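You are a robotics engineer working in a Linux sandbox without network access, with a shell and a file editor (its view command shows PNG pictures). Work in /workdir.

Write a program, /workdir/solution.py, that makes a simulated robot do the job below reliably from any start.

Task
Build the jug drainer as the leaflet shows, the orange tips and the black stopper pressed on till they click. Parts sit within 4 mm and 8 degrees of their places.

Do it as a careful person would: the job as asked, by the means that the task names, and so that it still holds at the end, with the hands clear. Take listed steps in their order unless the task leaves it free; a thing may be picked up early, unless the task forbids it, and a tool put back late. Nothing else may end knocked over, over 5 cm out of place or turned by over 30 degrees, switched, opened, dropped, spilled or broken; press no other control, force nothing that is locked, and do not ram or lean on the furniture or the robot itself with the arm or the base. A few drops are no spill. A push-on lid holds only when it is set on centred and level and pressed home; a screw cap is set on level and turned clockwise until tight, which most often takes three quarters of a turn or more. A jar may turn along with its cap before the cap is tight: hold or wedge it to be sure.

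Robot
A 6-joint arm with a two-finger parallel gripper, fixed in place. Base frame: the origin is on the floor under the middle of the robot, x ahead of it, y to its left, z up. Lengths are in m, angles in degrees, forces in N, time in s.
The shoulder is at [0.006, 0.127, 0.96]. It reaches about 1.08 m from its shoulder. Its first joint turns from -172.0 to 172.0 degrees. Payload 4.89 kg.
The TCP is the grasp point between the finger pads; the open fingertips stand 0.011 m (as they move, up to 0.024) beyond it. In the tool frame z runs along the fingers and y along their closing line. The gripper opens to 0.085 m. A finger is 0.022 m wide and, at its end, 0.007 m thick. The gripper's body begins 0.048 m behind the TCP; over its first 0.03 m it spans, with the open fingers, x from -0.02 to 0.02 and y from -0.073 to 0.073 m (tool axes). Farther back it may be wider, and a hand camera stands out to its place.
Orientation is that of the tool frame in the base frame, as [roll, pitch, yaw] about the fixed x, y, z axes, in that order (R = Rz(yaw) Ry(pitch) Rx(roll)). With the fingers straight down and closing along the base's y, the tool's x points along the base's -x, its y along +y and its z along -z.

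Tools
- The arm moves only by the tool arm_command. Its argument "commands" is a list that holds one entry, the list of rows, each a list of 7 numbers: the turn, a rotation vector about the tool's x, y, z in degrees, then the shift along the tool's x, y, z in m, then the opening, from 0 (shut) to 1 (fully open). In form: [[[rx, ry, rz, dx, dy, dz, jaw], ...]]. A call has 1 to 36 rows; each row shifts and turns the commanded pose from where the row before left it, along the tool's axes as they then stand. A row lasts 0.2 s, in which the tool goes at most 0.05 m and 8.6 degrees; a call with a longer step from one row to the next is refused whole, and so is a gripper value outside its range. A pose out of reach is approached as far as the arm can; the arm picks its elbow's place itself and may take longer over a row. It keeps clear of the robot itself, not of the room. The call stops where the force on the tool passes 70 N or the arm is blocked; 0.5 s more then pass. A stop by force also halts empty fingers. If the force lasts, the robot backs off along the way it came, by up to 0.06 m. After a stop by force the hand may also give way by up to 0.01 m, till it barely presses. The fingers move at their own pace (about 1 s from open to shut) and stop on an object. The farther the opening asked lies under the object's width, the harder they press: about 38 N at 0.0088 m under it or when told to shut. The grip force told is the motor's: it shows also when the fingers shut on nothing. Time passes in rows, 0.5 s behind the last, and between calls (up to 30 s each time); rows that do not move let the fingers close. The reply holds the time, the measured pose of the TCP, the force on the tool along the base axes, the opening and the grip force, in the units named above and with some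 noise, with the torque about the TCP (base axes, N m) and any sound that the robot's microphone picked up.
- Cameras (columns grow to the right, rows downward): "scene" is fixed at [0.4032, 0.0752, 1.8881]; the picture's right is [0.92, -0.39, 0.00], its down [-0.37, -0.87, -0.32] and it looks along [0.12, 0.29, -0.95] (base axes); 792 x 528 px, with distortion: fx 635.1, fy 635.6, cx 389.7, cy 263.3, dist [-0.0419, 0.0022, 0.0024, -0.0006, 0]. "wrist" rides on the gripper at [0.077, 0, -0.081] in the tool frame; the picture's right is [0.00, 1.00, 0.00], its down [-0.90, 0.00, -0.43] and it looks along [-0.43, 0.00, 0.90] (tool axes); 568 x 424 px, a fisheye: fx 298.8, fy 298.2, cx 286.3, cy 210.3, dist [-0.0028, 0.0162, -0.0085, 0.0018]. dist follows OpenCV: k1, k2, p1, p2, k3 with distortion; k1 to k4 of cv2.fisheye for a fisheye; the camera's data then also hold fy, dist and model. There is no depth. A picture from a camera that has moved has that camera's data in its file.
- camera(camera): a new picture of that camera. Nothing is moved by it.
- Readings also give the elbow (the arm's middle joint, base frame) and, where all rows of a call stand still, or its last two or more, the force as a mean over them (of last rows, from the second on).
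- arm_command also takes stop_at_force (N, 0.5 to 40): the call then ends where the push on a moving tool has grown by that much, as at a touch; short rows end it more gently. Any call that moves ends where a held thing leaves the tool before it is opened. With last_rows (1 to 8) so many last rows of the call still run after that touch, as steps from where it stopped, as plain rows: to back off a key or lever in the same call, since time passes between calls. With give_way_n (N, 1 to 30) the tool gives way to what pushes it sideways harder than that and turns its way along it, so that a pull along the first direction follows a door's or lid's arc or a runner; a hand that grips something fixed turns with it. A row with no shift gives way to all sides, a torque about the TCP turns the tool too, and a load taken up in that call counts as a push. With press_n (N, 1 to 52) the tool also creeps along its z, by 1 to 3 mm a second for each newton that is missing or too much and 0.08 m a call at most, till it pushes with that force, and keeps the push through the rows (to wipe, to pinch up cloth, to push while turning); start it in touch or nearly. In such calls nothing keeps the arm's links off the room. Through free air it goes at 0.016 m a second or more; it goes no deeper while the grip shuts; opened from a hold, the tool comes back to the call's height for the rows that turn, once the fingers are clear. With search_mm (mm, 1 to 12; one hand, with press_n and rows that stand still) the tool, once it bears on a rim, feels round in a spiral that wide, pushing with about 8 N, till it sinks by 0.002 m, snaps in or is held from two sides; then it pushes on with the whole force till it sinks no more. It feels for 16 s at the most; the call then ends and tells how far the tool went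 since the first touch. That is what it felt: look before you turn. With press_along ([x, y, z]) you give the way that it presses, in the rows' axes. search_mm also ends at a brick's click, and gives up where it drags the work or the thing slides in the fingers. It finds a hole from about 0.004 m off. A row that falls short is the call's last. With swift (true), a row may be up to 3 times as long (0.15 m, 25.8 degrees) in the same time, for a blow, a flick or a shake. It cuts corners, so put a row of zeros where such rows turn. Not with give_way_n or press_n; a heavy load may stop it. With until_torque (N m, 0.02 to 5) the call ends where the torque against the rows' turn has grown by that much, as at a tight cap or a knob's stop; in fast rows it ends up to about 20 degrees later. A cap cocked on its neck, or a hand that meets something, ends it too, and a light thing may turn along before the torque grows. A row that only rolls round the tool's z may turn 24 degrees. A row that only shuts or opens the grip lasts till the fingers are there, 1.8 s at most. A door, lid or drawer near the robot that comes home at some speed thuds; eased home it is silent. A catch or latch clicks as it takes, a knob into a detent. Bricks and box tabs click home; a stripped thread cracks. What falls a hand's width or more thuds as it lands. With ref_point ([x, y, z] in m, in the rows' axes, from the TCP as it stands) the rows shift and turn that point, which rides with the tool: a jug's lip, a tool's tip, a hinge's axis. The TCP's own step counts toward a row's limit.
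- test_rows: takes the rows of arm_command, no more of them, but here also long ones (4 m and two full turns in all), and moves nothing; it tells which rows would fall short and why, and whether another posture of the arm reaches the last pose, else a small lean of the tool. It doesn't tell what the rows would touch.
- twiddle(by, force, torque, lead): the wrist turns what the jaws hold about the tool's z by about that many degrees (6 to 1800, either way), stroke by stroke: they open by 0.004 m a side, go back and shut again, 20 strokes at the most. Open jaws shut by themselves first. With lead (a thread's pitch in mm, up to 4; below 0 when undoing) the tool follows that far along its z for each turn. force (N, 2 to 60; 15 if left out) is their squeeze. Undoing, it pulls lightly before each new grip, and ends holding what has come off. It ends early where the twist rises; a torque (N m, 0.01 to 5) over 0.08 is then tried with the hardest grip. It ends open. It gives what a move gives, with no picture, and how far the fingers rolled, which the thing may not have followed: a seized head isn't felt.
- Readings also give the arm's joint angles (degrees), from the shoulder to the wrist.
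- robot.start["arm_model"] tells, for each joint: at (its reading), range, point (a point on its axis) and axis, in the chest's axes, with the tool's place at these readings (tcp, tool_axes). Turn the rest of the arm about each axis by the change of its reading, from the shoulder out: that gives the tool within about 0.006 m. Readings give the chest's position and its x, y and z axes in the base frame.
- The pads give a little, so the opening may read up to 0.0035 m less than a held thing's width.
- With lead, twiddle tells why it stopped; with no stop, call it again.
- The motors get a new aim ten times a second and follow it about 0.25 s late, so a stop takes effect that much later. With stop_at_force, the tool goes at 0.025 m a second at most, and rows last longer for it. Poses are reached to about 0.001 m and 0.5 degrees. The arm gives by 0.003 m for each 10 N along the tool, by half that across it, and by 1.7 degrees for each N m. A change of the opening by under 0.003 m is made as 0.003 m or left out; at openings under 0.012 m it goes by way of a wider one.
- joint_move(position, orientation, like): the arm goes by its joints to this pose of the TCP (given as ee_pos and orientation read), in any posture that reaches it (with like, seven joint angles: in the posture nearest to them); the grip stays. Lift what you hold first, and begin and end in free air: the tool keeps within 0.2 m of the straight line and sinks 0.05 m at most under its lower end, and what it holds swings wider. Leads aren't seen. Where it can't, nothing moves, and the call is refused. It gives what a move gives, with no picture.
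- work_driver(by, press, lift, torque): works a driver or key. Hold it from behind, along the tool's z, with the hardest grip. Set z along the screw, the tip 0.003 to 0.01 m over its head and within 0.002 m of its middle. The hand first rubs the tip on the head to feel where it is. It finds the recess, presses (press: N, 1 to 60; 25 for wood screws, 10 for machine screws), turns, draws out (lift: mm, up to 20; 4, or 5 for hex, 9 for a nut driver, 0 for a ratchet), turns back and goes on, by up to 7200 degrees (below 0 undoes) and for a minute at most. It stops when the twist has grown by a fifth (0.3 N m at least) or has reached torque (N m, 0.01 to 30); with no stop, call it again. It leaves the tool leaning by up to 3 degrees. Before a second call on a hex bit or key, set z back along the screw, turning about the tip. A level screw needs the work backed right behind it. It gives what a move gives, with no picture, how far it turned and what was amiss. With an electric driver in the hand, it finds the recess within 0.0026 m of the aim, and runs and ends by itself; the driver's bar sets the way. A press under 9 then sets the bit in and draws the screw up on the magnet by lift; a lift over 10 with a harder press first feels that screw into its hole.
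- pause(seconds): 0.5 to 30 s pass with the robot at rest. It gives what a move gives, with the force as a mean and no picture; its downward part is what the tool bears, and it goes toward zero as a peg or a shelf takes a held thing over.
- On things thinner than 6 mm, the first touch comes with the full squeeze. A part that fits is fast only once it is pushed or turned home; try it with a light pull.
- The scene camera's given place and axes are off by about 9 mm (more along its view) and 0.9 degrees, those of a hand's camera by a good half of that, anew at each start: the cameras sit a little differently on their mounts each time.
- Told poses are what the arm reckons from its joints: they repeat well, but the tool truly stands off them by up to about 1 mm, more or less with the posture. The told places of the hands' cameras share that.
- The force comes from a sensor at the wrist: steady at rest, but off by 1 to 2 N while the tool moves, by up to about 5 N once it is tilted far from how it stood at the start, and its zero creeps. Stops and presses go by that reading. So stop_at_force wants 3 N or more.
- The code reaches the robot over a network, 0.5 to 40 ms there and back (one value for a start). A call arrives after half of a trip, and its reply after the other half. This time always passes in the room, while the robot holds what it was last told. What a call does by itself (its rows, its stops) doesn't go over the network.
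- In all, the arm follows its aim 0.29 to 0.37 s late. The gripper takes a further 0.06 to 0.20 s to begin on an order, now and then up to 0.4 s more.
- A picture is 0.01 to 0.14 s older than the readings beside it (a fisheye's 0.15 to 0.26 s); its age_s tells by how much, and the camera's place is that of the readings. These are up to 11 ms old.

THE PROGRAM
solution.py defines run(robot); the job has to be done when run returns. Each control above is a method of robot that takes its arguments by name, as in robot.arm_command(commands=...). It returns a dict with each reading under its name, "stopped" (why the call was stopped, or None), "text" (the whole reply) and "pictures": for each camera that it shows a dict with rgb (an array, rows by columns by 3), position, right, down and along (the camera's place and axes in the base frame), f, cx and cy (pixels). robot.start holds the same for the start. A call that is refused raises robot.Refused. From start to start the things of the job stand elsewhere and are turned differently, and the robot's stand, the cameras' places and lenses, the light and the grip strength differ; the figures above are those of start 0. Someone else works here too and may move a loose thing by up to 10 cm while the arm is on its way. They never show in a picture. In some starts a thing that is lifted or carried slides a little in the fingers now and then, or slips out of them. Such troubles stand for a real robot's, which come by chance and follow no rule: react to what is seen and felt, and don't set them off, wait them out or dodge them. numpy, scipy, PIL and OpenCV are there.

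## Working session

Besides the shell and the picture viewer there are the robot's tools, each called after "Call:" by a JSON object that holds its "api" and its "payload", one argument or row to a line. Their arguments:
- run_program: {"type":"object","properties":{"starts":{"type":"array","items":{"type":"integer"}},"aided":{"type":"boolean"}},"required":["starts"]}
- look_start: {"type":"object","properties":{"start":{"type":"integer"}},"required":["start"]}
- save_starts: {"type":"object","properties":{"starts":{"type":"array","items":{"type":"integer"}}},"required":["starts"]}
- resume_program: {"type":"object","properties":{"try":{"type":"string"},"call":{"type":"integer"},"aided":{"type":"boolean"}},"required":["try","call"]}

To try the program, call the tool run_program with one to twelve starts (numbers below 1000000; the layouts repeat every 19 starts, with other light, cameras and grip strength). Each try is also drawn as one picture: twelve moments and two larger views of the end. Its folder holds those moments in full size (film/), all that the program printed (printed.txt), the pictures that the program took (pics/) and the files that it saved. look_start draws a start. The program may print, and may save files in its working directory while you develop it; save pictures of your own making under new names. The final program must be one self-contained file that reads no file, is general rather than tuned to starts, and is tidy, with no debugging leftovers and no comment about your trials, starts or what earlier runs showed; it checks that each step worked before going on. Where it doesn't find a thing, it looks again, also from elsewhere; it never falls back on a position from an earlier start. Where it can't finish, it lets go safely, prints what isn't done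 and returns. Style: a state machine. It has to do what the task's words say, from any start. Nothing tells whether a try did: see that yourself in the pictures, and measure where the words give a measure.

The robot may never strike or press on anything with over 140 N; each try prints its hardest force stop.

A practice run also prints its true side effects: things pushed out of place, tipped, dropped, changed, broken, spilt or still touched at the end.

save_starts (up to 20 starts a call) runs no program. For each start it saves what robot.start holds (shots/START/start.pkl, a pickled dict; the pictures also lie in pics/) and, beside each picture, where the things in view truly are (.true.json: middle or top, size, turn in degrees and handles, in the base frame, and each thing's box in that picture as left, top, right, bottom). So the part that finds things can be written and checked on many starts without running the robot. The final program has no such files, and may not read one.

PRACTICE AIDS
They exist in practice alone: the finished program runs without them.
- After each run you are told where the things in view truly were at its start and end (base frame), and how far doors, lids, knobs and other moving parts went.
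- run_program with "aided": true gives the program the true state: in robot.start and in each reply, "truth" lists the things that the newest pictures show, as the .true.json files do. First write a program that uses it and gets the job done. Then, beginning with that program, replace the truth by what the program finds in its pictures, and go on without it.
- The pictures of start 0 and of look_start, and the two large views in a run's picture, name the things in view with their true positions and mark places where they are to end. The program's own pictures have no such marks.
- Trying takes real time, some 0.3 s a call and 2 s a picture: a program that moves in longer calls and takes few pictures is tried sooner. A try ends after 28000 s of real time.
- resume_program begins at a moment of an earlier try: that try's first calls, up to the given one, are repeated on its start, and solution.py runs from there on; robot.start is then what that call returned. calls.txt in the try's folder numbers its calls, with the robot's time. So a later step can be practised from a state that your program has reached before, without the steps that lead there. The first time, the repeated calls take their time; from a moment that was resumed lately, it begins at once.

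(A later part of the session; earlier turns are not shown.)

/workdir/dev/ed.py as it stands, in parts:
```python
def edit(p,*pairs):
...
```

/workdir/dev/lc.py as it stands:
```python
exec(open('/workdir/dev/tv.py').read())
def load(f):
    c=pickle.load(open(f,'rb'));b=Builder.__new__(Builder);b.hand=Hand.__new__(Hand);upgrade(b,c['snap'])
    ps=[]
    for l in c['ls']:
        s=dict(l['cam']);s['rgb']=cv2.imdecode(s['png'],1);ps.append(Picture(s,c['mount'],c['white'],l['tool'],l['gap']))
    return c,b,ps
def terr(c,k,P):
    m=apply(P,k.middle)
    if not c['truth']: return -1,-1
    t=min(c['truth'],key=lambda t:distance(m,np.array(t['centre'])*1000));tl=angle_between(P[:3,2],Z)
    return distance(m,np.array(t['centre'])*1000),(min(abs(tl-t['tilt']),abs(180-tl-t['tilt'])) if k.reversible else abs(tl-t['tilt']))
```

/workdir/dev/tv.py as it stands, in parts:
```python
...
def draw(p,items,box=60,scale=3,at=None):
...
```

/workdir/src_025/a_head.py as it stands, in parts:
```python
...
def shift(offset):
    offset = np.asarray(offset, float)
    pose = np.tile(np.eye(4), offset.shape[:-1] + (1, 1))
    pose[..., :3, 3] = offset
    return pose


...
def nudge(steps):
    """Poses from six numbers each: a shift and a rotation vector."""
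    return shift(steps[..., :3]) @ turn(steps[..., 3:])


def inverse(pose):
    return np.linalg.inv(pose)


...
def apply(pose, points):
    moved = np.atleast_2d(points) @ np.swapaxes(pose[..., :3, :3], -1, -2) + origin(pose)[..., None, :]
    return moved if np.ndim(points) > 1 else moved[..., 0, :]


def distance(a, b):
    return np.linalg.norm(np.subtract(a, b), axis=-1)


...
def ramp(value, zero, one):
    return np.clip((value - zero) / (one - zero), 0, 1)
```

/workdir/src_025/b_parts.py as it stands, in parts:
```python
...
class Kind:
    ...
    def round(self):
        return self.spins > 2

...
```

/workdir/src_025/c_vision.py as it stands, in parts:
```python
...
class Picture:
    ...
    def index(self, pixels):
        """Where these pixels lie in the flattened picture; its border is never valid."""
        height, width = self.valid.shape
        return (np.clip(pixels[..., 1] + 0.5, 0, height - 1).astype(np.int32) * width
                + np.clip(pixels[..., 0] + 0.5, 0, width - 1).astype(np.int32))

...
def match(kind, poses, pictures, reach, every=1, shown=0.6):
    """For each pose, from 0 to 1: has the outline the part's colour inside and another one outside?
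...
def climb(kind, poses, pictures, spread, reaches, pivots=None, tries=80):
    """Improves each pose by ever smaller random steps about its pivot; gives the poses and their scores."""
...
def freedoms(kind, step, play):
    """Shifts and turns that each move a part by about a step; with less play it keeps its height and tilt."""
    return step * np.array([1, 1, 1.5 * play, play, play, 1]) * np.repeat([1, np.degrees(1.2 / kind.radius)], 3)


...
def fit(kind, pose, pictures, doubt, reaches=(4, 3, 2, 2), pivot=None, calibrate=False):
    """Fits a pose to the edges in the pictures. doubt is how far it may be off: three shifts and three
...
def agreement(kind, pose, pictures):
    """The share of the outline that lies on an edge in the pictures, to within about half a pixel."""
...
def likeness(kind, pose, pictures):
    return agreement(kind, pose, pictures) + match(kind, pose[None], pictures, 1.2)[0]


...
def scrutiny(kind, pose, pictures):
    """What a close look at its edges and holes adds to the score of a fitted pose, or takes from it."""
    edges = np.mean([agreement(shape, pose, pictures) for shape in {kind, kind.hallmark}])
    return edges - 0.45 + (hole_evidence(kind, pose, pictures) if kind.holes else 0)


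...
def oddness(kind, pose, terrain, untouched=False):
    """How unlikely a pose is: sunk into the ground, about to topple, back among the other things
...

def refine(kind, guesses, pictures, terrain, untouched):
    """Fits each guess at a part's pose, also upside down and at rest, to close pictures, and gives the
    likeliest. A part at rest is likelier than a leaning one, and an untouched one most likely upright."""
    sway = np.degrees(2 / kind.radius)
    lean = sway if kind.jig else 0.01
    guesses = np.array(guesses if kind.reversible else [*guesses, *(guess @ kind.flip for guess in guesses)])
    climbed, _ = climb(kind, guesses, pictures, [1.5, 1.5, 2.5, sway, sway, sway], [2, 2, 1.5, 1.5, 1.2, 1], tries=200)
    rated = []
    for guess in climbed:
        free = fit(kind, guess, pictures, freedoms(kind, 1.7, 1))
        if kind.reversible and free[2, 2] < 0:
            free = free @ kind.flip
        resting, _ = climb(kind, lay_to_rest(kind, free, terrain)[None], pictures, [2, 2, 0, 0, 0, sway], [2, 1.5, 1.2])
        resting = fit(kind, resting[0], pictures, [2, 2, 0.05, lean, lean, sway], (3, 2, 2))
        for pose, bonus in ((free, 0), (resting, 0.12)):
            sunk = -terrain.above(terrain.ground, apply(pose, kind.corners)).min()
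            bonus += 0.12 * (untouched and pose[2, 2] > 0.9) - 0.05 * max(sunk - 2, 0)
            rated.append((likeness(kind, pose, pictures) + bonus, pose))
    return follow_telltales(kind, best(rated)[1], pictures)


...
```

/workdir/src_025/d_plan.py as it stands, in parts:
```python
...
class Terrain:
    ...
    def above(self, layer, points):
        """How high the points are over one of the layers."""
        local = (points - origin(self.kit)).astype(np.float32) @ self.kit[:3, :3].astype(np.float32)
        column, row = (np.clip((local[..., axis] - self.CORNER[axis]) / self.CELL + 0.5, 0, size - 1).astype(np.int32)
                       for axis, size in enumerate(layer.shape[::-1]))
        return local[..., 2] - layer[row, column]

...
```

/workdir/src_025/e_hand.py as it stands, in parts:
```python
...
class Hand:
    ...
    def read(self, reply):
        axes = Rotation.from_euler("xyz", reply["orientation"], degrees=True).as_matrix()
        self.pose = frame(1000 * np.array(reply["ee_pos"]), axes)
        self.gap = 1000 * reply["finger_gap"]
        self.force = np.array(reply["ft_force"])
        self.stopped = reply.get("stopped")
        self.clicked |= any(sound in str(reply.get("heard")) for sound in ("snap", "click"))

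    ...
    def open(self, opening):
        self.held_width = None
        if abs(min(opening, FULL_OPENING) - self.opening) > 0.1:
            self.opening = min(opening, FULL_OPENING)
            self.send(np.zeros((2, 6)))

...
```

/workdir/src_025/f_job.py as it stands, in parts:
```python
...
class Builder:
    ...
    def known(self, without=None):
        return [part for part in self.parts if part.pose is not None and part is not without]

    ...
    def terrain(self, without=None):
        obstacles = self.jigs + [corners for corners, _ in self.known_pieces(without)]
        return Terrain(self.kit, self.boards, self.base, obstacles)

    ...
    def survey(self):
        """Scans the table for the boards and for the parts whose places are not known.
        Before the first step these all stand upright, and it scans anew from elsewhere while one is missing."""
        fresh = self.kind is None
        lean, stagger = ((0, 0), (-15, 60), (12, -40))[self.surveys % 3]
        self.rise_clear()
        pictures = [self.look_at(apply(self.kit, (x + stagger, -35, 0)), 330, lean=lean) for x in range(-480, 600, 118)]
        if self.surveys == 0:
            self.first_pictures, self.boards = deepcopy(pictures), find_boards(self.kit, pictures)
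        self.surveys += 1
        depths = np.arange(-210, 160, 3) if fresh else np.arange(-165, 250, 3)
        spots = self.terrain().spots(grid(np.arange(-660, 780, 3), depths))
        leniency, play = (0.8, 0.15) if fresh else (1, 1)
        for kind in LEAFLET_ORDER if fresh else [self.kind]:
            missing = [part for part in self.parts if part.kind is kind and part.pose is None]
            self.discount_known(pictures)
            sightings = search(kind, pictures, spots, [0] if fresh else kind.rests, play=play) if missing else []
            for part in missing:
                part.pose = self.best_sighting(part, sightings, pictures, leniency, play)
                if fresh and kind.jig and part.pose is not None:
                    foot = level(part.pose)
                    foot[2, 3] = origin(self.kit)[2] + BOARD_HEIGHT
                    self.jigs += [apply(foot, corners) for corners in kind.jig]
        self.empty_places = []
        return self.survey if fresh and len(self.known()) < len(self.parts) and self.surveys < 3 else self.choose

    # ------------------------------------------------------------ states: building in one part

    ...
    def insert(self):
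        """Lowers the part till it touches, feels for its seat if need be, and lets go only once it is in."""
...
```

```bash
cd /workdir; export OMP_NUM_THREADS=1 OPENBLAS_NUM_THREADS=1; cat dev/ed.py; cat > /tmp/e.py <<'E'
import sys;sys.path.insert(0,'/workdir/dev')
from ed import edit
edit('src/c_vision.py',
('''def refine(kind, guesses,''','''def scatter(kind, guesses, pictures, count=300):
    """The best few of many poses that lie round about the guesses, after a short climb from each."""
    poses = guesses[np.arange(count) % len(guesses)]
    about = shift(apply(poses, kind.middle))
    steps = np.random.default_rng(1).normal(size=(count, 6)) * (2, 2, 6, 20, 20, 7)
    poses = about @ nudge(steps) @ inverse(about) @ poses
    poses, scores = climb(kind, poses, pictures, freedoms(kind, 3, 1), [3, 3, 2.5, 2.5], tries=30)
    poses, scores = climb(kind, poses[np.argsort(-scores)[:12]], pictures, freedoms(kind, 2, 1), [2.5, 2, 2, 2, 1.5])
    return poses[np.argsort(-scores)[:5]]


def refine(kind, guesses,'''),
('''    climbed, _ = climb(kind, guesses, pictures, [1.5,''','''    if not untouched:
        guesses = np.concatenate([guesses, scatter(kind, guesses, pictures)])
    climbed, _ = climb(kind, guesses, pictures, [1.5,'''),
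('''            rated.append((likeness(kind, pose, pictures) + bonus, pose))
    return follow''','''            rated.append((likeness(kind, pose, pictures) + bonus - oddness(kind, pose, terrain), pose))
    return follow'''))
E
python /tmp/e.py; cp /tmp/w0.pkl /tmp/old0.pkl; cp /tmp/w1.pkl /tmp/old1.pkl; cat > dev/t58.py <<'E'
exec(open('/workdir/dev/lc.py').read())
out=[]
for f in sorted(glob.glob('/tmp/loc/*.pkl'))[int(sys.argv[1])::2]:
    c,b,ps=load(f);k=b.kind;ter=b.terrain(without=b.part)
    if sys.argv[2:] and k.name.split()[-1] not in sys.argv[2:]: continue
    t0=time.time();P=refine(k,c['G'],ps,ter,False);t1=time.time()
    out.append(dict(f=f[9:-4],kind=k.name,nxt=c['nxt'],P=P,lp=likeness(k,P,ps),ep=terr(c,k,P),t=t1-t0,odd=oddness(k,P,ter),match=match(k,P[None],ps,1.5)[0],scr=scrutiny(k,P,ps),agree=agreement(k,P,ps),hall=agreement(k.hallmark,P,ps),hm=match(k.hallmark,P[None],ps,1.5)[0],least=k.least_score,at=apply(inverse(b.kit)@P,k.middle),each=[agreement(k,P,[q]) for q in ps]))
pickle.dump(out,open('/tmp/n%s.pkl'%sys.argv[1],'wb'))
E
time (python dev/t58.py 0 & python dev/t58.py 1; wait); cat > dev/t59.py <<'E'
import pickle,numpy as np
np.set_printoptions(precision=2,suppress=True,linewidth=220)
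O={r['f']:r for i in(0,1) for r in pickle.load(open('/tmp/old%d.pkl'%i,'rb'))}
R=sum([pickle.load(open('/tmp/n%d.pkl'%i,'rb')) for i in(0,1)],[])
print(np.mean([r['t'] for r in R]))
q=lambda e:e[0]+e[1]/3
print('WORSE')
for r in R:
    o=O[r['f']]
    if q(r['ep'])>q(o['ep'])+1 and o['ep'][0]<12: print(' ',r['f'][2:],r['kind'],'%.2f -> %.2f err %.1f/%.0f -> %.1f/%.0f'%(o['lp'],r['lp'],*o['ep'],*r['ep']))
print('better',sum(q(r['ep'])<q(O[r['f']]['ep'])-1 and r['ep'][0]<8 for r in R))
tot=lambda r:r['match']+r['scr']-r['odd']
for k in sorted({r['kind'] for r in R}):
  for good in(1,0):
    S=sorted([r for r in R if r['kind']==k and r['ep'][0]>=0 and (r['ep'][0]<9)==good],key=tot,reverse=not good)
    print(k,'TRUE' if good else 'GHOST',len(S),'thr %.2f'%(.72*S[0]['least']) if S else '',np.array([tot(r) for r in S[:24]]))
E
python dev/t59.py
```

```text
def edit(p,*pairs):
    p='/workdir/'+p;s=open(p).read()
    for a,b in pairs:
        if isinstance(a,tuple):
            i=s.index(a[0]);j=s.index(a[1],i);s=s[:i]+b+s[j:]
        else:
            assert a in s,a;s=s.replace(a,b)
    open(p,'w').write(s)
0.8204289364053848
WORSE
  7_start43_348 hoop 1.18 -> 0.87 err 3.7/1 -> 10.8/7
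  4_start71_186 post 0.97 -> 0.97 err 1.0/1 -> 5.2/0
  7_start42_363 hoop 1.16 -> 1.01 err 2.7/1 -> 6.9/2
  7_start43_332 hoop 1.14 -> 1.05 err 4.3/2 -> 8.0/0
  7_start44_518 orange tip 1.64 -> 1.51 err 0.9/0 -> 1.0/6
  0_start51_523 hoop 1.08 -> 1.29 err 1.7/2 -> 2.9/2
  0_start52_855 hoop 1.07 -> 1.16 err 5.0/22 -> 10.5/15
  0_start53_477 hoop 1.08 -> 1.12 err 1.1/1 -> 1.6/4
better 17
collar TRUE 22 thr 0.40 [0.94 0.95 0.97 0.98 0.98 0.98 0.98 1.   1.   1.01 1.02 1.02 1.03 1.05 1.06 1.1  1.11 1.13 1.13 1.14 1.16 1.17]
collar GHOST 0  []
divider TRUE 24 thr 0.27 [0.22 0.44 0.52 0.84 0.88 0.88 0.91 0.92 0.92 0.93 0.93 0.95 0.97 0.98 0.98 0.98 1.   1.01 1.01 1.02 1.05 1.07 1.08 1.09]
divider GHOST 8 thr 0.27 [0.32 0.31 0.31 0.28 0.27 0.26 0.15 0.11]
drain disc TRUE 11 thr 0.32 [0.78 1.19 1.38 1.43 1.44 1.44 1.45 1.45 1.45 1.47 1.52]
drain disc GHOST 18 thr 0.32 [0.37 0.35 0.34 0.31 0.3  0.3  0.28 0.26 0.26 0.21 0.21 0.15 0.15 0.15 0.09 0.09 0.08 0.07]
hoop TRUE 54 thr 0.43 [0.43 0.52 0.53 0.54 0.57 0.58 0.6  0.6  0.61 0.62 0.63 0.64 0.64 0.64 0.65 0.66 0.67 0.68 0.68 0.68 0.69 0.69 0.7  0.72]
hoop GHOST 101 thr 0.43 [0.8  0.79 0.72 0.6  0.55 0.55 0.55 0.54 0.53 0.53 0.52 0.5  0.48 0.47 0.45 0.45 0.44 0.44 0.43 0.43 0.42 0.42 0.41 0.41]
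orange tip TRUE 45 thr 0.32 [1.04 1.06 1.08 1.08 1.09 1.1  1.11 1.13 1.13 1.14 1.15 1.16 1.16 1.18 1.22 1.22 1.22 1.22 1.23 1.23 1.24 1.24 1.25 1.25]
orange tip GHOST 1 thr 0.32 [-0.42]
post TRUE 33 thr 0.37 [0.49 0.59 0.62 0.67 0.67 0.67 0.68 0.71 0.72 0.72 0.72 0.72 0.74 0.75 0.76 0.81 0.81 0.82 0.83 0.86 0.88 0.89 0.9  0.91]
post GHOST 0  []
spoon holder TRUE 9 thr 0.36 [0.55 1.03 1.04 1.12 1.14 1.19 1.21 1.21 1.21]
spoon holder GHOST 13 thr 0.36 [ 0.59  0.57  0.39  0.28  0.21  0.18  0.18  0.09  0.04  0.04 -0.04 -0.1  -0.17]
stopper TRUE 1 thr 0.47 [1.37]
stopper GHOST 0  []
real	2m58.602s
user	5m47.123s
sys	0m1.902s
```

```bash
cd /workdir; export OMP_NUM_THREADS=1 OPENBLAS_NUM_THREADS=1; sed -i 's/rated.append((likeness(kind, pose, pictures) + bonus - oddness(kind, pose, terrain), pose))/rated.append((likeness(kind, pose, pictures) + bonus, pose))/' src/c_vision.py; time (python dev/t58.py 0 hoop post divider & python dev/t58.py 1 hoop post divider; wait); python dev/t59.py; python - <<'E'
import pickle,numpy as np
np.set_printoptions(precision=2,suppress=True,linewidth=220)
R=sum([pickle.load(open('/tmp/n%d.pkl'%i,'rb')) for i in(0,1)],[])
tot=lambda r:r['match']+r['scr']-r['odd']
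for r in sorted([r for r in R if r['kind']=='hoop' and (r['ep'][0]>=9 and tot(r)>0.45 or r['ep'][0]<9 and tot(r)<0.66)],key=tot): print(r['f'][2:],'err %.0f/%.0f'%r['ep'],r['at'].round(),'tot %.2f m %.2f a %.2f hall %.2f hm %.2f odd %.2f'%(tot(r),r['match'],r['agree'],r['hall'],r['hm'],r['odd']),np.array(r['each']))
E
```

```text
0.816715811646503
WORSE
  4_start71_186 post 0.97 -> 0.97 err 1.0/1 -> 5.2/0
  7_start42_363 hoop 1.16 -> 1.01 err 2.7/1 -> 6.9/2
  7_start43_332 hoop 1.14 -> 1.05 err 4.3/2 -> 8.0/0
  0_start51_523 hoop 1.08 -> 1.29 err 1.7/2 -> 2.9/2
  0_start52_855 hoop 1.07 -> 1.16 err 5.0/22 -> 10.5/15
  0_start53_477 hoop 1.08 -> 1.12 err 1.1/1 -> 1.6/4
better 16
divider TRUE 24 thr 0.27 [0.22 0.44 0.52 0.84 0.88 0.88 0.91 0.92 0.92 0.93 0.93 0.95 0.97 0.98 0.98 0.98 1.   1.01 1.01 1.02 1.05 1.07 1.08 1.09]
divider GHOST 8 thr 0.27 [0.32 0.31 0.28 0.27 0.23 0.21 0.19 0.15]
hoop TRUE 55 thr 0.43 [0.24 0.43 0.48 0.53 0.54 0.57 0.58 0.6  0.6  0.61 0.62 0.63 0.64 0.64 0.64 0.65 0.66 0.67 0.68 0.68 0.68 0.69 0.69 0.7 ]
hoop GHOST 100 thr 0.43 [0.8  0.79 0.72 0.6  0.55 0.55 0.54 0.53 0.52 0.5  0.47 0.45 0.44 0.43 0.42 0.41 0.41 0.4  0.39 0.39 0.39 0.38 0.38 0.37]
post TRUE 33 thr 0.37 [0.49 0.59 0.62 0.67 0.67 0.67 0.68 0.71 0.72 0.72 0.72 0.72 0.74 0.75 0.76 0.81 0.81 0.82 0.83 0.86 0.88 0.89 0.9  0.91]
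post GHOST 0  []
7_start42_378 err 8/0 [-279. -107.   14.] tot 0.24 m 0.67 a 0.34 hall 0.31 hm 0.58 odd 0.30 [0.37 0.32 0.32]
7_start43_332 err 8/0 [-206. -118.   14.] tot 0.43 m 0.72 a 0.39 hall 0.31 hm 0.70 odd 0.19 [0.36 0.39 0.43]
0_start51_468 err 29/123 [-122.  -59.   66.] tot 0.47 m 0.61 a 0.36 hall 0.27 hm 0.41 odd 0.00 [0.27 0.41]
7_start43_348 err 4/1 [-205. -113.    5.] tot 0.48 m 0.75 a 0.44 hall 0.52 hm 0.79 odd 0.30 [0.46 0.41 0.45]
0_start51_488 err 23/123 [-129.  -58.   67.] tot 0.50 m 0.63 a 0.35 hall 0.29 hm 0.35 odd 0.00 [0.24 0.41]
0_start51_474 err 22/121 [-129.  -57.   66.] tot 0.52 m 0.62 a 0.35 hall 0.35 hm 0.35 odd 0.00 [0.29 0.39]
0_start51_481 err 22/122 [-129.  -57.   66.] tot 0.53 m 0.64 a 0.35 hall 0.32 hm 0.35 odd 0.00 [0.34 0.36]
3_start66_450 err 3/1 [680. -42.   5.] tot 0.53 m 0.65 a 0.42 hall 0.25 hm 0.53 odd 0.00 [0.49 0.33 0.44]
7_start42_363 err 7/2 [-283.  -83.   14.] tot 0.54 m 0.63 a 0.42 hall 0.30 hm 0.54 odd 0.00 [0.47 0.47 0.32]
0_start51_501 err 28/121 [-123.  -56.   59.] tot 0.54 m 0.67 a 0.37 hall 0.29 hm 0.42 odd 0.00 [0.26 0.44]
7_start42_393 err 11/10 [-285. -117.   11.] tot 0.55 m 0.70 a 0.30 hall 0.29 hm 0.61 odd 0.00 [0.27 0.3  0.33]
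0_start51_494 err 23/123 [-128.  -58.   67.] tot 0.55 m 0.66 a 0.37 hall 0.31 hm 0.38 odd 0.00 [0.25 0.43]
3_start67_426 err 2/0 [-214.  163.    5.] tot 0.57 m 0.72 a 0.44 hall 0.40 hm 0.75 odd 0.12 [0.38 0.51 0.45]
4_start73_412 err 4/1 [650.  -3.   5.] tot 0.58 m 0.69 a 0.47 hall 0.21 hm 0.39 odd 0.00 [0.46 0.4  0.55]
0_start50_655 err 4/2 [593. -45.   5.] tot 0.60 m 0.72 a 0.48 hall 0.17 hm 0.46 odd 0.00 [0.49 0.43 0.52]
4_start73_538 err 4/0 [648.  -5.   5.] tot 0.60 m 0.71 a 0.46 hall 0.22 hm 0.41 odd 0.00 [0.45 0.41 0.51]
0_start53_423 err 20/36 [161. -64.  18.] tot 0.60 m 0.67 a 0.35 hall 0.42 hm 0.62 odd 0.00 [0.29 0.37 0.39]
3_start67_771 err 4/0 [570.  -6.   5.] tot 0.61 m 0.74 a 0.48 hall 0.17 hm 0.43 odd 0.00 [0.47 0.43 0.55]
0_start50_500 err 5/1 [590. -49.   5.] tot 0.62 m 0.73 a 0.46 hall 0.21 hm 0.45 odd 0.00 [0.44 0.43 0.52]
7_start43_369 err 2/2 [598.  -2.   5.] tot 0.63 m 0.67 a 0.47 hall 0.35 hm 0.56 odd 0.00 [0.42 0.4  0.6 ]
0_start50_525 err 5/1 [593. -61.   5.] tot 0.64 m 0.73 a 0.49 hall 0.22 hm 0.44 odd 0.00 [0.49 0.43 0.56]
0_start50_798 err 5/0 [591. -44.   5.] tot 0.64 m 0.75 a 0.45 hall 0.24 hm 0.47 odd 0.00 [0.37 0.48 0.49]
0_start52_460 err 4/0 [591.  -1.   5.] tot 0.64 m 0.70 a 0.48 hall 0.30 hm 0.50 odd 0.00 [0.44 0.44 0.56]
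3_start67_482 err 3/0 [-214.  163.    5.] tot 0.65 m 0.75 a 0.46 hall 0.49 hm 0.83 odd 0.12 [0.37 0.53 0.48]
0_start50_546 err 4/0 [526. -61.   5.] tot 0.66 m 0.71 a 0.51 hall 0.28 hm 0.44 odd 0.00 [0.55 0.44 0.55]
0_start52_998 err 17/5 [-142.  -54.   73.] tot 0.72 m 0.70 a 0.44 hall 0.52 hm 0.82 odd 0.00 [0.49 0.39]
0_start52_855 err 10/15 [-175.  -59.   18.] tot 0.79 m 0.77 a 0.43 hall 0.51 hm 0.68 odd 0.00 [0.42 0.43 0.44]
0_start50_636 err 14/21 [ 93. -35.  25.] tot 0.80 m 0.74 a 0.40 hall 0.62 hm 0.67 odd 0.00 [0.31 0.45 0.45]
real	1m57.413s
user	3m45.297s
sys	0m1.686s
```

```bash
cd /workdir; export OMP_NUM_THREADS=1 OPENBLAS_NUM_THREADS=1; cat > dev/t60.py <<'E'
# draw refine results of cached cases: NAME_CALL...
exec(open('/workdir/dev/lc.py').read())
rows=[]
for f in sys.argv[1:]:
    c,b,ps=load(glob.glob('/tmp/loc/*%s.pkl'%f)[0]);k=b.kind;ter=b.terrain(without=b.part);P=refine(k,c['G'],ps,ter,False);F=fit(k,P,ps,freedoms(k,1.7,1))
    m=apply(P,k.middle)
    if c['truth']: t=min(c['truth'],key=lambda t:distance(m,np.array(t['centre'])*1000));print(f,(m-np.array(t['centre'])*1000)@P[:3,:3],'dz %.1f'%(m[2]-t['centre'][2]*1000),'free',(apply(F,k.middle)-np.array(t['centre'])*1000)@P[:3,:3],'%.2f %.2f'%(likeness(k,P,ps),likeness(k,F,ps)),t['size'])
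    ims=[draw(p,[(k,P)],box=80,scale=2.5) for p in ps];ims+=[ims[0]*0]*(3-len(ims));rows.append(np.hstack(ims))
cv2.imwrite('/workdir/view/a.png',np.vstack(rows))
E
python dev/t60.py 0_start50_525 3_start67_771 3_start66_450
```

```text
0_start50_525 [-2.02  4.62 -1.1 ] dz 2.0 free [-1.37  4.16 -2.02] 1.19 1.21 [0.012, 0.06, 0.091]
3_start67_771 [-0.45  4.2  -0.23] dz 0.5 free [-0.3   4.09 -0.4 ] 1.17 1.16 [0.012, 0.06, 0.091]
3_start66_450 [-1.73  1.83  0.61] dz 1.8 free [ 2.1   0.26 -0.06] 1.05 1.18 [0.012, 0.06, 0.091]
```

View /workdir/view/a.png

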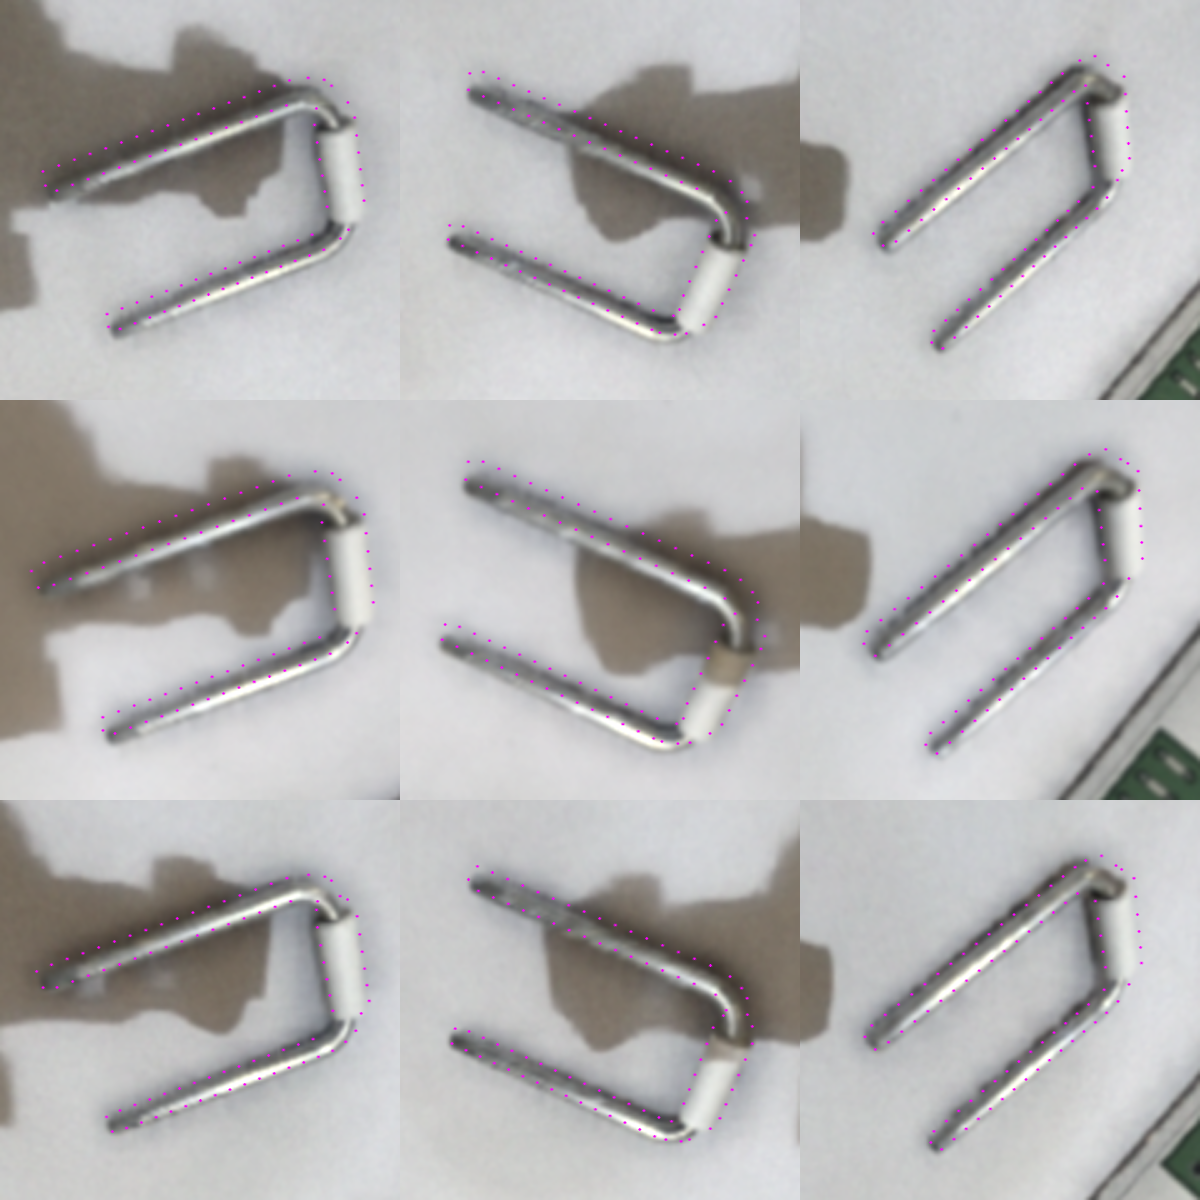

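```bash
cd /workdir; export OMP_NUM_THREADS=1 OPENBLAS_NUM_THREADS=1; cat > dev/t61.py <<'E'
exec(open('/workdir/dev/lc.py').read())
for f in sys.argv[1:]:
    c,b,ps=load(glob.glob('/tmp/loc/*%s.pkl'%f)[0]);k=b.kind;ter=b.terrain(without=b.part);P=refine(k,c['G'],ps,ter,False)
    m=apply(P,k.middle);t=min(c['truth'],key=lambda t:distance(m,np.array(t['centre'])*1000));T=shift(np.array(t['centre'])*1000-m)@P
    for nm,Q in(('found',P),('true',T),('truefit',fit(k,T,ps,[2,2,.05,1,1,2],(2,2,2)))):
        print(f,nm,'e %.1f'%terr(c,k,Q)[0],'m %.2f a %.2f | hall m %.2f a %.2f'%(match(k,Q[None],ps,1.2)[0],agreement(k,Q,ps),match(k.hallmark,Q[None],ps,1.2)[0],agreement(k.hallmark,Q,ps)),'m2 %.2f m3 %.2f'%(match(k,Q[None],ps,2)[0],match(k,Q[None],ps,3)[0]))
E
python dev/t61.py 0_start50_525 3_start67_771 3_start66_450 4_start73_412 0_start50_655 0_start52_460
```

```text
0_start50_525 found e 5.2 m 0.70 a 0.49 | hall m 0.40 a 0.22 m2 0.78 m3 0.83
0_start50_525 true e 0.0 m 0.63 a 0.35 | hall m 0.55 a 0.32 m2 0.68 m3 0.77
0_start50_525 truefit e 1.7 m 0.68 a 0.45 | hall m 0.49 a 0.27 m2 0.75 m3 0.81
3_start67_771 found e 4.2 m 0.69 a 0.48 | hall m 0.39 a 0.17 m2 0.79 m3 0.83
3_start67_771 true e 0.0 m 0.60 a 0.29 | hall m 0.53 a 0.27 m2 0.66 m3 0.68
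3_start67_771 truefit e 1.4 m 0.62 a 0.37 | hall m 0.52 a 0.23 m2 0.69 m3 0.79
3_start66_450 found e 2.6 m 0.63 a 0.42 | hall m 0.49 a 0.25 m2 0.64 m3 0.72
3_start66_450 true e 0.0 m 0.67 a 0.36 | hall m 0.53 a 0.32 m2 0.69 m3 0.72
3_start66_450 truefit e 1.2 m 0.62 a 0.42 | hall m 0.51 a 0.29 m2 0.68 m3 0.75
4_start73_412 found e 4.3 m 0.66 a 0.47 | hall m 0.35 a 0.21 m2 0.73 m3 0.78
4_start73_412 true e 0.0 m 0.58 a 0.32 | hall m 0.51 a 0.27 m2 0.64 m3 0.68
4_start73_412 truefit e 2.0 m 0.59 a 0.43 | hall m 0.52 a 0.35 m2 0.70 m3 0.76
0_start50_655 found e 4.5 m 0.68 a 0.48 | hall m 0.39 a 0.17 m2 0.77 m3 0.82
0_start50_655 true e 0.0 m 0.63 a 0.36 | hall m 0.47 a 0.24 m2 0.74 m3 0.83
0_start50_655 truefit e 1.3 m 0.68 a 0.43 | hall m 0.47 a 0.30 m2 0.75 m3 0.81
0_start52_460 found e 4.2 m 0.69 a 0.48 | hall m 0.45 a 0.30 m2 0.73 m3 0.78
0_start52_460 true e 0.0 m 0.59 a 0.32 | hall m 0.50 a 0.28 m2 0.63 m3 0.70
0_start52_460 truefit e 1.1 m 0.65 a 0.39 | hall m 0.48 a 0.30 m2 0.68 m3 0.76
```

```bash
cd /workdir; export OMP_NUM_THREADS=1 OPENBLAS_NUM_THREADS=1; cp src/c_vision.py /tmp/c_a.py; cat > /tmp/e.py <<'E'
import sys;sys.path.insert(0,'/workdir/dev')
from ed import edit
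edit('src/c_vision.py',
('''        for pose, bonus in ((free, 0), (resting, 0.12)):''','''        clash = 0 if untouched else (terrain.above(terrain.heights, apply(resting, kind.surface)) < -3).mean()
        for pose, bonus in ((free, 0), (resting, 0.12 * ramp(clash, 0.08, 0.02))):'''),
('''            rated.append((likeness(kind, pose, pictures) + bonus, pose))
    return follow''','''            shapes = [kind, kind, kind.hallmark] if kind.wobbles else [kind]
            rated.append((np.mean([likeness(shape, pose, pictures) for shape in shapes]) + bonus, pose))
    return follow'''))
E
python /tmp/e.py; time (python dev/t58.py 0 & python dev/t58.py 1; wait); python dev/t59.py; python - <<'E'
import pickle,numpy as np
R=sum([pickle.load(open('/tmp/n%d.pkl'%i,'rb')) for i in(0,1)],[])
print([(r['f'][2:],round(r['ep'][0]),round(r['ep'][1])) for r in R if r['kind']=='hoop' and 4.5<r['ep'][0]<25])
print([(r['f'][2:],round(r['lp'],2)) for r in R if '25_start78' in r['f']])
E
```

```text
0.9026860892772675
WORSE
  7_start43_348 hoop 1.18 -> 1.21 err 3.7/1 -> 4.9/5
  7_start43_723 drain disc 1.38 -> 1.52 err 0.4/0 -> 2.3/6
  4_start71_186 post 0.97 -> 0.97 err 1.0/1 -> 5.2/0
  4_start73_454 hoop 1.24 -> 1.19 err 4.3/1 -> 6.4/3
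  7_start42_363 hoop 1.16 -> 1.13 err 2.7/1 -> 4.6/0
  7_start43_332 hoop 1.14 -> 1.05 err 4.3/2 -> 8.0/0
  7_start43_752 drain disc 1.39 -> 1.45 err 0.4/0 -> 1.5/2
  7_start44_518 orange tip 1.64 -> 1.51 err 0.9/0 -> 1.0/6
  0_start51_523 hoop 1.08 -> 1.29 err 1.7/2 -> 2.9/2
  0_start52_855 hoop 1.07 -> 1.14 err 5.0/22 -> 9.8/15
  0_start53_477 hoop 1.08 -> 1.12 err 1.1/1 -> 1.6/4
better 19
collar TRUE 22 thr 0.40 [0.95 0.97 0.98 0.98 0.98 0.99 1.   1.   1.01 1.02 1.02 1.03 1.04 1.05 1.06 1.1  1.11 1.13 1.13 1.14 1.16 1.17]
collar GHOST 0  []
divider TRUE 24 thr 0.27 [0.28 0.44 0.52 0.84 0.88 0.88 0.91 0.92 0.92 0.93 0.93 0.94 0.97 0.98 0.98 0.98 1.   1.01 1.01 1.02 1.05 1.07 1.08 1.09]
divider GHOST 8 thr 0.27 [0.32 0.31 0.28 0.27 0.23 0.21 0.19 0.15]
drain disc TRUE 11 thr 0.32 [0.88 1.19 1.38 1.44 1.44 1.45 1.45 1.45 1.47 1.52 1.55]
drain disc GHOST 18 thr 0.32 [ 0.35  0.34  0.33  0.31  0.3   0.28  0.26  0.26  0.23  0.21  0.21  0.15  0.14  0.11  0.07 -0.09 -0.11 -0.15]
hoop TRUE 55 thr 0.43 [0.24 0.43 0.51 0.55 0.57 0.58 0.6  0.61 0.61 0.63 0.63 0.64 0.64 0.64 0.65 0.66 0.67 0.68 0.68 0.68 0.69 0.69 0.7  0.72]
hoop GHOST 100 thr 0.43 [0.8  0.8  0.72 0.61 0.55 0.55 0.54 0.53 0.53 0.52 0.47 0.46 0.45 0.45 0.44 0.44 0.43 0.43 0.42 0.41 0.41 0.41 0.39 0.39]
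orange tip TRUE 45 thr 0.32 [1.04 1.06 1.08 1.08 1.09 1.1  1.11 1.13 1.13 1.14 1.15 1.16 1.16 1.18 1.22 1.22 1.22 1.22 1.23 1.23 1.24 1.24 1.25 1.25]
orange tip GHOST 1 thr 0.32 [-0.42]
post TRUE 33 thr 0.37 [0.49 0.59 0.62 0.67 0.67 0.67 0.68 0.71 0.72 0.72 0.72 0.72 0.74 0.75 0.76 0.81 0.81 0.82 0.83 0.86 0.88 0.89 0.9  0.91]
post GHOST 0  []
spoon holder TRUE 9 thr 0.36 [0.55 1.03 1.04 1.12 1.14 1.19 1.21 1.21 1.21]
spoon holder GHOST 13 thr 0.36 [ 0.39  0.39  0.33  0.21  0.18  0.18  0.07  0.03 -0.04 -0.06 -0.1  -0.17 -0.25]
stopper TRUE 1 thr 0.47 [1.37]
stopper GHOST 0  []
[('7_start42_378', 8, 0), ('7_start43_348', 5, 5), ('0_start50_500', 5, 1), ('0_start51_474', 22, 121), ('0_start52_811', 5, 1), ('0_start53_423', 19, 36), ('0_start53_525', 6, 1), ('4_start73_454', 6, 3), ('4_start73_602', 24, 33), ('7_start42_363', 5, 0), ('7_start42_393', 11, 10), ('7_start43_332', 8, 0), ('0_start50_475', 5, 1), ('0_start50_525', 5, 1), ('0_start50_636', 14, 21), ('0_start50_681', 5, 3), ('0_start50_798', 5, 1), ('0_start51_481', 22, 122), ('0_start51_494', 23, 123), ('0_start52_855', 10, 15), ('0_start52_998', 17, 5)]
[('5_start78_177', np.float64(1.54)), ('5_start78_433', np.float64(1.29)), ('5_start78_486', np.float64(1.27)), ('5_start78_525', np.float64(1.17)), ('5_start78_411', np.float64(1.2)), ('5_start78_458', np.float64(1.27)), ('5_start78_511', np.float64(1.27))]
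real	3m16.383s
user	6m16.286s
sys	0m2.591s
```

```bash
cd /workdir; export OMP_NUM_THREADS=1 OPENBLAS_NUM_THREADS=1; cat > /tmp/e.py <<'E'
import sys;sys.path.insert(0,'/workdir/dev')
from ed import edit
edit('src/c_vision.py',
('''            shapes = [kind, kind, kind.hallmark] if kind.wobbles else [kind]
            rated.append((np.mean([likeness(shape, pose, pictures) for shape in shapes]) + bonus, pose))
''','''            rated.append((likeness(kind, pose, pictures) + bonus, pose))
'''))
E
python /tmp/e.py; cat > dev/t62.py <<'E'
exec(open('/workdir/dev/lc.py').read())
R=sum([pickle.load(open('/tmp/n%d.pkl'%i,'rb')) for i in(0,1)],[])
F=[r['f'] for r in R if r['kind'] in('hoop',) and r['ep'][0]<35 and r['at'][2]>8 and r['f']>'020']
def mk(count,top,keep,sp,tries=30):
    def scatter(kind, guesses, pictures):
        poses = guesses[np.arange(count) % len(guesses)]
        about = shift(apply(poses, kind.middle))
        steps = np.random.default_rng(1).normal(size=(count, 6)) * sp
        poses = about @ nudge(steps) @ inverse(about) @ poses
        poses, scores = climb(kind, poses, pictures, freedoms(kind, 3, 1), [3, 3, 2.5, 2.5], tries=tries)
        poses, scores = climb(kind, poses[np.argsort(-scores)[:top]], pictures, freedoms(kind, 2, 1), [2.5, 2, 2, 2, 1.5,1.5,1.2],tries=120)
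        return poses[np.argsort(-scores)[:keep]]
    return scatter
V={'a':mk(300,12,5,(2,2,6,20,20,7)),'b':mk(1000,30,6,(2,2,6,20,20,7)),'c':mk(1000,30,6,(4,4,10,20,20,7)),'d':mk(1000,30,6,(4,4,10,30,30,10),50),'e':mk(500,60,8,(4,4,10,20,20,7),60)}
out=[]
for f in F[int(sys.argv[1])::2]:
    c,b,ps=load('/tmp/loc/%s.pkl'%f);k=b.kind;ter=b.terrain(without=b.part);row=[]
    for v in V.values():
        scatter=v;t=time.time();P=refine(k,c['G'],ps,ter,False);row.append((likeness(k,P,ps),*terr(c,k,P),time.time()-t))
    out.append((f,np.array(row)))
pickle.dump(out,open('/tmp/v%s.pkl'%sys.argv[1],'wb'))
E
time (python dev/t62.py 0 & python dev/t62.py 1; wait); python - <<'E'
import pickle,numpy as np
np.set_printoptions(precision=2,suppress=True,linewidth=220)
R=sum([pickle.load(open('/tmp/v%d.pkl'%i,'rb')) for i in(0,1)],[])
A=np.array([r[1] for r in R]);print(len(R));print(A.mean(0).T);print((A[:,:,1]>6).sum(0))
for f,a in sorted(R,key=lambda r:r[0]):
    if a[:,1].max()>6: print(f[2:],a[:,0],a[:,1].round(),a[:,2].round())
E
```

```text
44
[[ 1.15  1.16  1.19  1.21  1.2 ]
 [ 8.8  10.12  7.58  7.56  7.52]
 [28.69 28.93 27.01 26.57 26.76]
 [ 0.93  1.37  1.36  1.84  1.63]]
[13 15 13 10 11]
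0_start51_450 [0.97 1.   0.98 0.99 1.  ] [34. 32. 18. 32. 32.] [41. 37. 18. 37. 36.]
0_start51_456 [0.99 0.9  0.96 1.02 0.93] [33. 25. 23. 24. 27.] [138. 111. 123. 134. 151.]
0_start51_462 [0.99 1.02 1.01 1.06 1.01] [23. 33. 36. 25. 33.] [124. 143. 138. 133. 138.]
0_start51_468 [0.96 0.92 0.96 0.99 0.95] [22. 31. 32. 28. 33.] [120. 146. 138. 124. 133.]
0_start51_474 [0.93 0.92 0.95 0.98 0.99] [23. 36. 21. 34. 25.] [122. 148. 127. 135. 127.]
0_start51_481 [0.96 0.97 0.93 1.03 1.02] [22. 34. 29. 24. 37.] [120. 135. 143. 134. 136.]
0_start51_488 [0.96 0.95 1.01 1.06 1.  ] [27. 34. 22. 24. 21.] [160. 134. 130. 133. 127.]
0_start51_494 [0.96 0.98 0.9  1.   1.01] [23. 32. 24. 32. 24.] [123. 138. 140. 133. 127.]
0_start51_501 [0.86 1.01 0.9  0.94 0.95] [26. 28. 29. 36. 23.] [126. 121. 142. 132. 123.]
0_start52_811 [1.2  1.23 1.39 1.18 1.37] [5. 7. 1. 5. 1.] [ 3. 13.  0.  6.  1.]
0_start52_998 [1.07 1.16 1.11 1.17 1.17] [ 3. 14. 17.  1.  2.] [1. 1. 6. 9. 9.]
0_start53_423 [0.97 0.99 1.27 1.3  1.27] [19. 22.  1.  1.  1.] [36. 39.  0.  0.  0.]
0_start53_445 [0.62 0.61 0.78 1.28 1.28] [31. 30. 11.  2.  2.] [45. 44. 26.  2.  2.]
4_start73_454 [1.24 1.24 1.2  1.24 1.24] [ 4.  4. 10.  4.  4.] [ 1.  1. 11.  1.  1.]
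4_start73_507 [0.83 0.89 0.91 0.92 0.91] [34. 26. 21. 21. 20.] [39. 30. 25. 25. 27.]
4_start73_602 [0.89 0.95 1.19 1.14 0.98] [24. 15.  1.  3.  9.] [35.  2.  0.  3.  8.]
real	2m42.121s
user	5m12.632s
sys	0m0.803s
```

```bash
cd /workdir; export OMP_NUM_THREADS=1 OPENBLAS_NUM_THREADS=1; python - <<'E'
s=open('dev/t62.py').read()
i=s.index("V={");j=s.index("out=[]")
s=s[:i]+'''def twice(f):
    return lambda k,g,p:f(k,np.concatenate([g,f(k,g,p)]),p)
V={'d':mk(1500,60,8,(4,4,10,30,30,10),50),'f':mk(1500,60,8,(7,7,12,30,30,20),50),'g':mk(1500,60,8,(10,10,14,45,45,30),50),'h':twice(mk(750,30,8,(5,5,10,30,30,15),50))}
'''+s[j:]
open('dev/t62.py','w').write(s)
E
time (python dev/t62.py 0 & python dev/t62.py 1; wait); python - <<'E'
import pickle,numpy as np
np.set_printoptions(precision=2,suppress=True,linewidth=220)
R=sum([pickle.load(open('/tmp/v%d.pkl'%i,'rb')) for i in(0,1)],[])
A=np.array([r[1] for r in R]);print(len(R));print(A.mean(0).T);print((A[:,:,1]>6).sum(0))
for f,a in sorted(R,key=lambda r:r[0]):
    if a[:,1].max()>6: print(f[2:],a[:,0],a[:,1].round(),a[:,2].round())
E
python dev/t60.py 0_start51_462 4_start73_507
```

```text
44
[[ 1.21  1.21  1.18  1.21]
 [ 7.22  7.76  9.06  7.63]
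 [26.33 26.64 27.84 23.74]
 [ 2.94  2.79  2.82  2.76]]
[10 10 14 10]
0_start50_636 [1.19 1.21 1.12 1.21] [ 2.  2. 14.  3.] [ 2.  0. 21.  1.]
0_start51_450 [1.01 0.99 0.94 1.01] [32. 34. 32. 23.] [36. 41. 36. 22.]
0_start51_456 [0.98 0.97 1.   0.99] [32. 30. 43. 23.] [137. 141. 157. 130.]
0_start51_462 [1.02 1.01 1.   1.05] [23. 33. 32. 37.] [135. 138. 135. 134.]
0_start51_468 [1.   1.   0.96 1.01] [26. 24. 32. 30.] [130. 124. 144.  35.]
0_start51_474 [1.03 0.99 0.91 1.  ] [25. 23. 42. 26.] [132. 136.  56. 126.]
0_start51_481 [1.07 1.05 1.04 1.02] [24. 24. 24. 24.] [134. 134. 124. 127.]
0_start51_488 [1.01 1.04 1.03 1.04] [25. 38. 23. 36.] [129. 137. 130. 133.]
0_start51_494 [1.02 1.06 1.03 1.02] [26. 28. 23. 36.] [127. 121. 128. 133.]
0_start51_501 [0.95 0.96 1.02 0.99] [33. 31. 26. 22.] [137. 148. 128. 130.]
0_start52_942 [1.17 1.22 1.02 1.2 ] [ 4.  6. 21.  3.] [2. 2. 2. 6.]
0_start53_445 [1.25 1.28 0.88 1.23] [ 2.  2. 11.  3.] [ 2.  2. 46.  1.]
0_start53_458 [1.31 1.31 0.93 1.31] [ 1.  1. 11.  1.] [ 1.  1. 44.  1.]
4_start73_507 [0.96 0.95 1.01 1.  ] [17. 22. 25. 29.] [21. 25. 47. 38.]
0_start51_462 [ -3.84 -29.9    8.1 ] dz 6.6 free [ -3.87 -30.95   7.41] 0.85 0.84 [0.012, 0.06, 0.091]
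4_start73_507 [20.41 24.15 -9.61] dz 6.1 free [ 19.95  23.83 -10.45] 0.80 0.76 [0.012, 0.06, 0.091]
real	4m14.711s
user	8m6.961s
sys	0m1.295s
```

View /workdir/view/a.png

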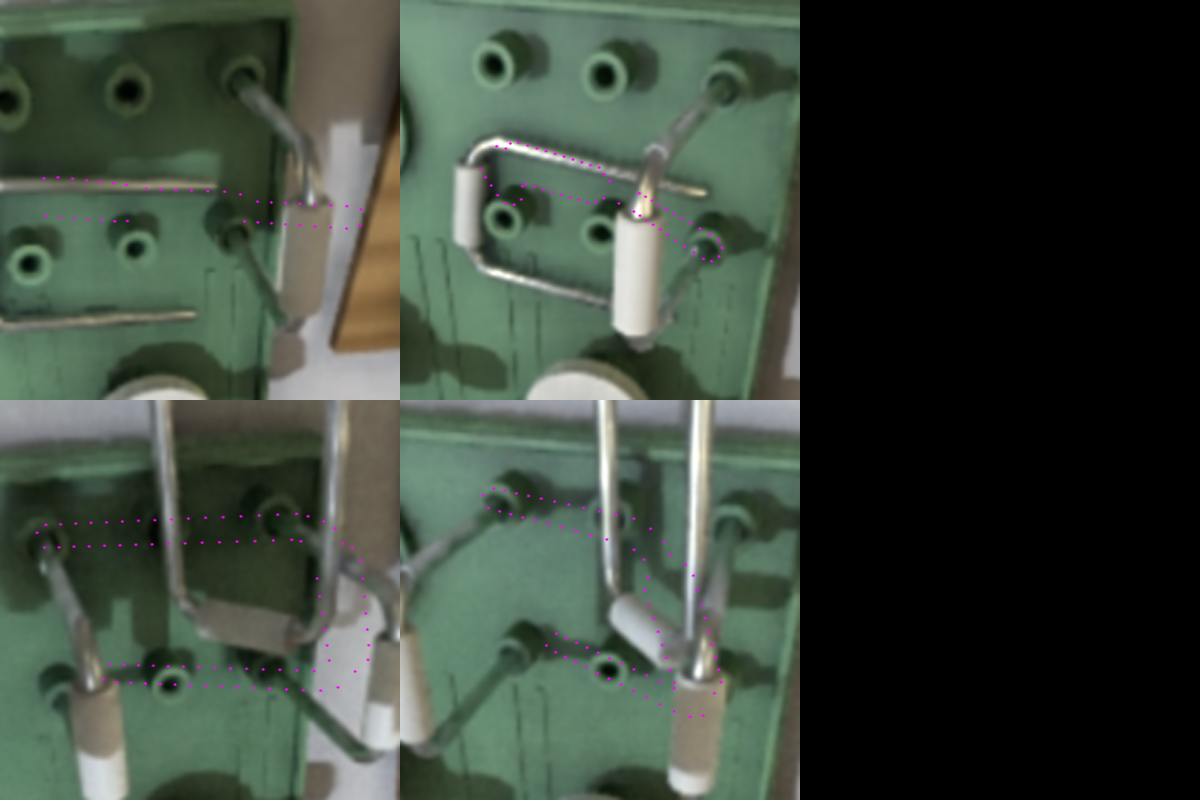

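```bash
cd /workdir; export OMP_NUM_THREADS=1 OPENBLAS_NUM_THREADS=1; cat > /tmp/e.py <<'E'
import sys;sys.path.insert(0,'/workdir/dev')
from ed import edit
edit('src/c_vision.py',
(('def scatter(','def refine('),'''def scatter(kind, guesses, pictures, count=1200):
    """The best few of many poses that lie round about the guesses, after a short climb from each."""
    poses = guesses[np.arange(count) % len(guesses)]
    about = shift(apply(poses, kind.middle))
    steps = np.random.default_rng(1).normal(size=(count, 6)) * (4, 4, 10, 30, 30, 10)
    poses = about @ nudge(steps) @ inverse(about) @ poses
    for step, reaches, tries, kept in ((3, [3, 3, 2.5, 2.5], 50, 50), (2, [2.5, 2, 2, 2, 1.5, 1.5, 1.2], 120, 8)):
        poses, scores = climb(kind, poses, pictures, freedoms(kind, step, 1), reaches, tries=tries)
        poses = poses[np.argsort(-scores)[:kept]]
    return poses


'''))
edit('src/f_job.py',
('''        self.empty_places = []
        return self.survey if fresh''','''        self.empty_places = []
        if len(self.known()) < len(self.parts):
            self.misses = []
        return self.survey if fresh'''))
E
python /tmp/e.py; time (python dev/t58.py 0 & python dev/t58.py 1; wait); python dev/t59.py
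```

```text
2.501420393269113
WORSE
  7_start41_807 divider 0.63 -> 0.83 err 8.4/10 -> 10.0/14
  7_start43_348 hoop 1.18 -> 0.85 err 3.7/1 -> 11.6/7
  7_start43_723 drain disc 1.38 -> 1.49 err 0.4/0 -> 2.2/5
  0_start51_546 hoop 1.37 -> 1.27 err 1.2/0 -> 1.9/1
  0_start52_596 drain disc 1.40 -> 1.35 err 1.7/1 -> 3.4/3
  7_start43_332 hoop 1.14 -> 0.94 err 4.3/2 -> 6.6/0
  7_start43_752 drain disc 1.39 -> 1.46 err 0.4/0 -> 1.7/2
  0_start51_523 hoop 1.08 -> 1.29 err 1.7/2 -> 2.9/2
better 25
collar TRUE 22 thr 0.40 [0.96 0.97 0.97 0.97 0.98 0.99 1.   1.   1.01 1.02 1.02 1.03 1.06 1.06 1.07 1.1  1.11 1.13 1.14 1.14 1.16 1.17]
collar GHOST 0  []
divider TRUE 25 thr 0.27 [0.47 0.55 0.73 0.74 0.84 0.88 0.88 0.92 0.92 0.93 0.93 0.94 0.95 0.97 0.98 0.98 0.99 1.   1.01 1.01 1.02 1.04 1.08 1.08]
divider GHOST 7 thr 0.27 [0.42 0.3  0.27 0.24 0.22 0.21 0.2 ]
drain disc TRUE 11 thr 0.32 [0.87 1.2  1.23 1.4  1.41 1.42 1.42 1.45 1.47 1.52 1.53]
drain disc GHOST 18 thr 0.32 [ 0.37  0.31  0.29  0.29  0.29  0.28  0.27  0.26  0.26  0.25  0.2   0.16  0.16  0.14 -0.01 -0.03 -0.08 -0.1 ]
hoop TRUE 57 thr 0.43 [0.24 0.28 0.55 0.56 0.59 0.6  0.61 0.61 0.61 0.62 0.64 0.64 0.64 0.64 0.65 0.65 0.66 0.67 0.68 0.69 0.7  0.72 0.75 0.76]
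hoop GHOST 98 thr 0.43 [0.8  0.75 0.6  0.6  0.57 0.55 0.54 0.53 0.5  0.5  0.49 0.47 0.46 0.46 0.45 0.45 0.43 0.43 0.41 0.41 0.4  0.4  0.38 0.38]
orange tip TRUE 45 thr 0.32 [1.06 1.07 1.08 1.09 1.09 1.11 1.14 1.16 1.16 1.16 1.18 1.19 1.22 1.23 1.23 1.23 1.24 1.24 1.24 1.24 1.25 1.26 1.26 1.26]
orange tip GHOST 1 thr 0.32 [-0.44]
post TRUE 33 thr 0.37 [0.51 0.61 0.67 0.67 0.67 0.68 0.71 0.72 0.72 0.73 0.73 0.73 0.75 0.75 0.76 0.8  0.8  0.82 0.84 0.86 0.88 0.9  0.9  0.91]
post GHOST 0  []
spoon holder TRUE 9 thr 0.36 [0.55 1.03 1.04 1.12 1.14 1.2  1.21 1.21 1.22]
spoon holder GHOST 13 thr 0.36 [ 0.47  0.36  0.34  0.29  0.22  0.19  0.18  0.02 -0.04 -0.05 -0.17 -0.26 -0.3 ]
stopper TRUE 1 thr 0.47 [1.38]
stopper GHOST 0  []
real	8m21.003s
user	16m1.003s
sys	0m3.737s
```

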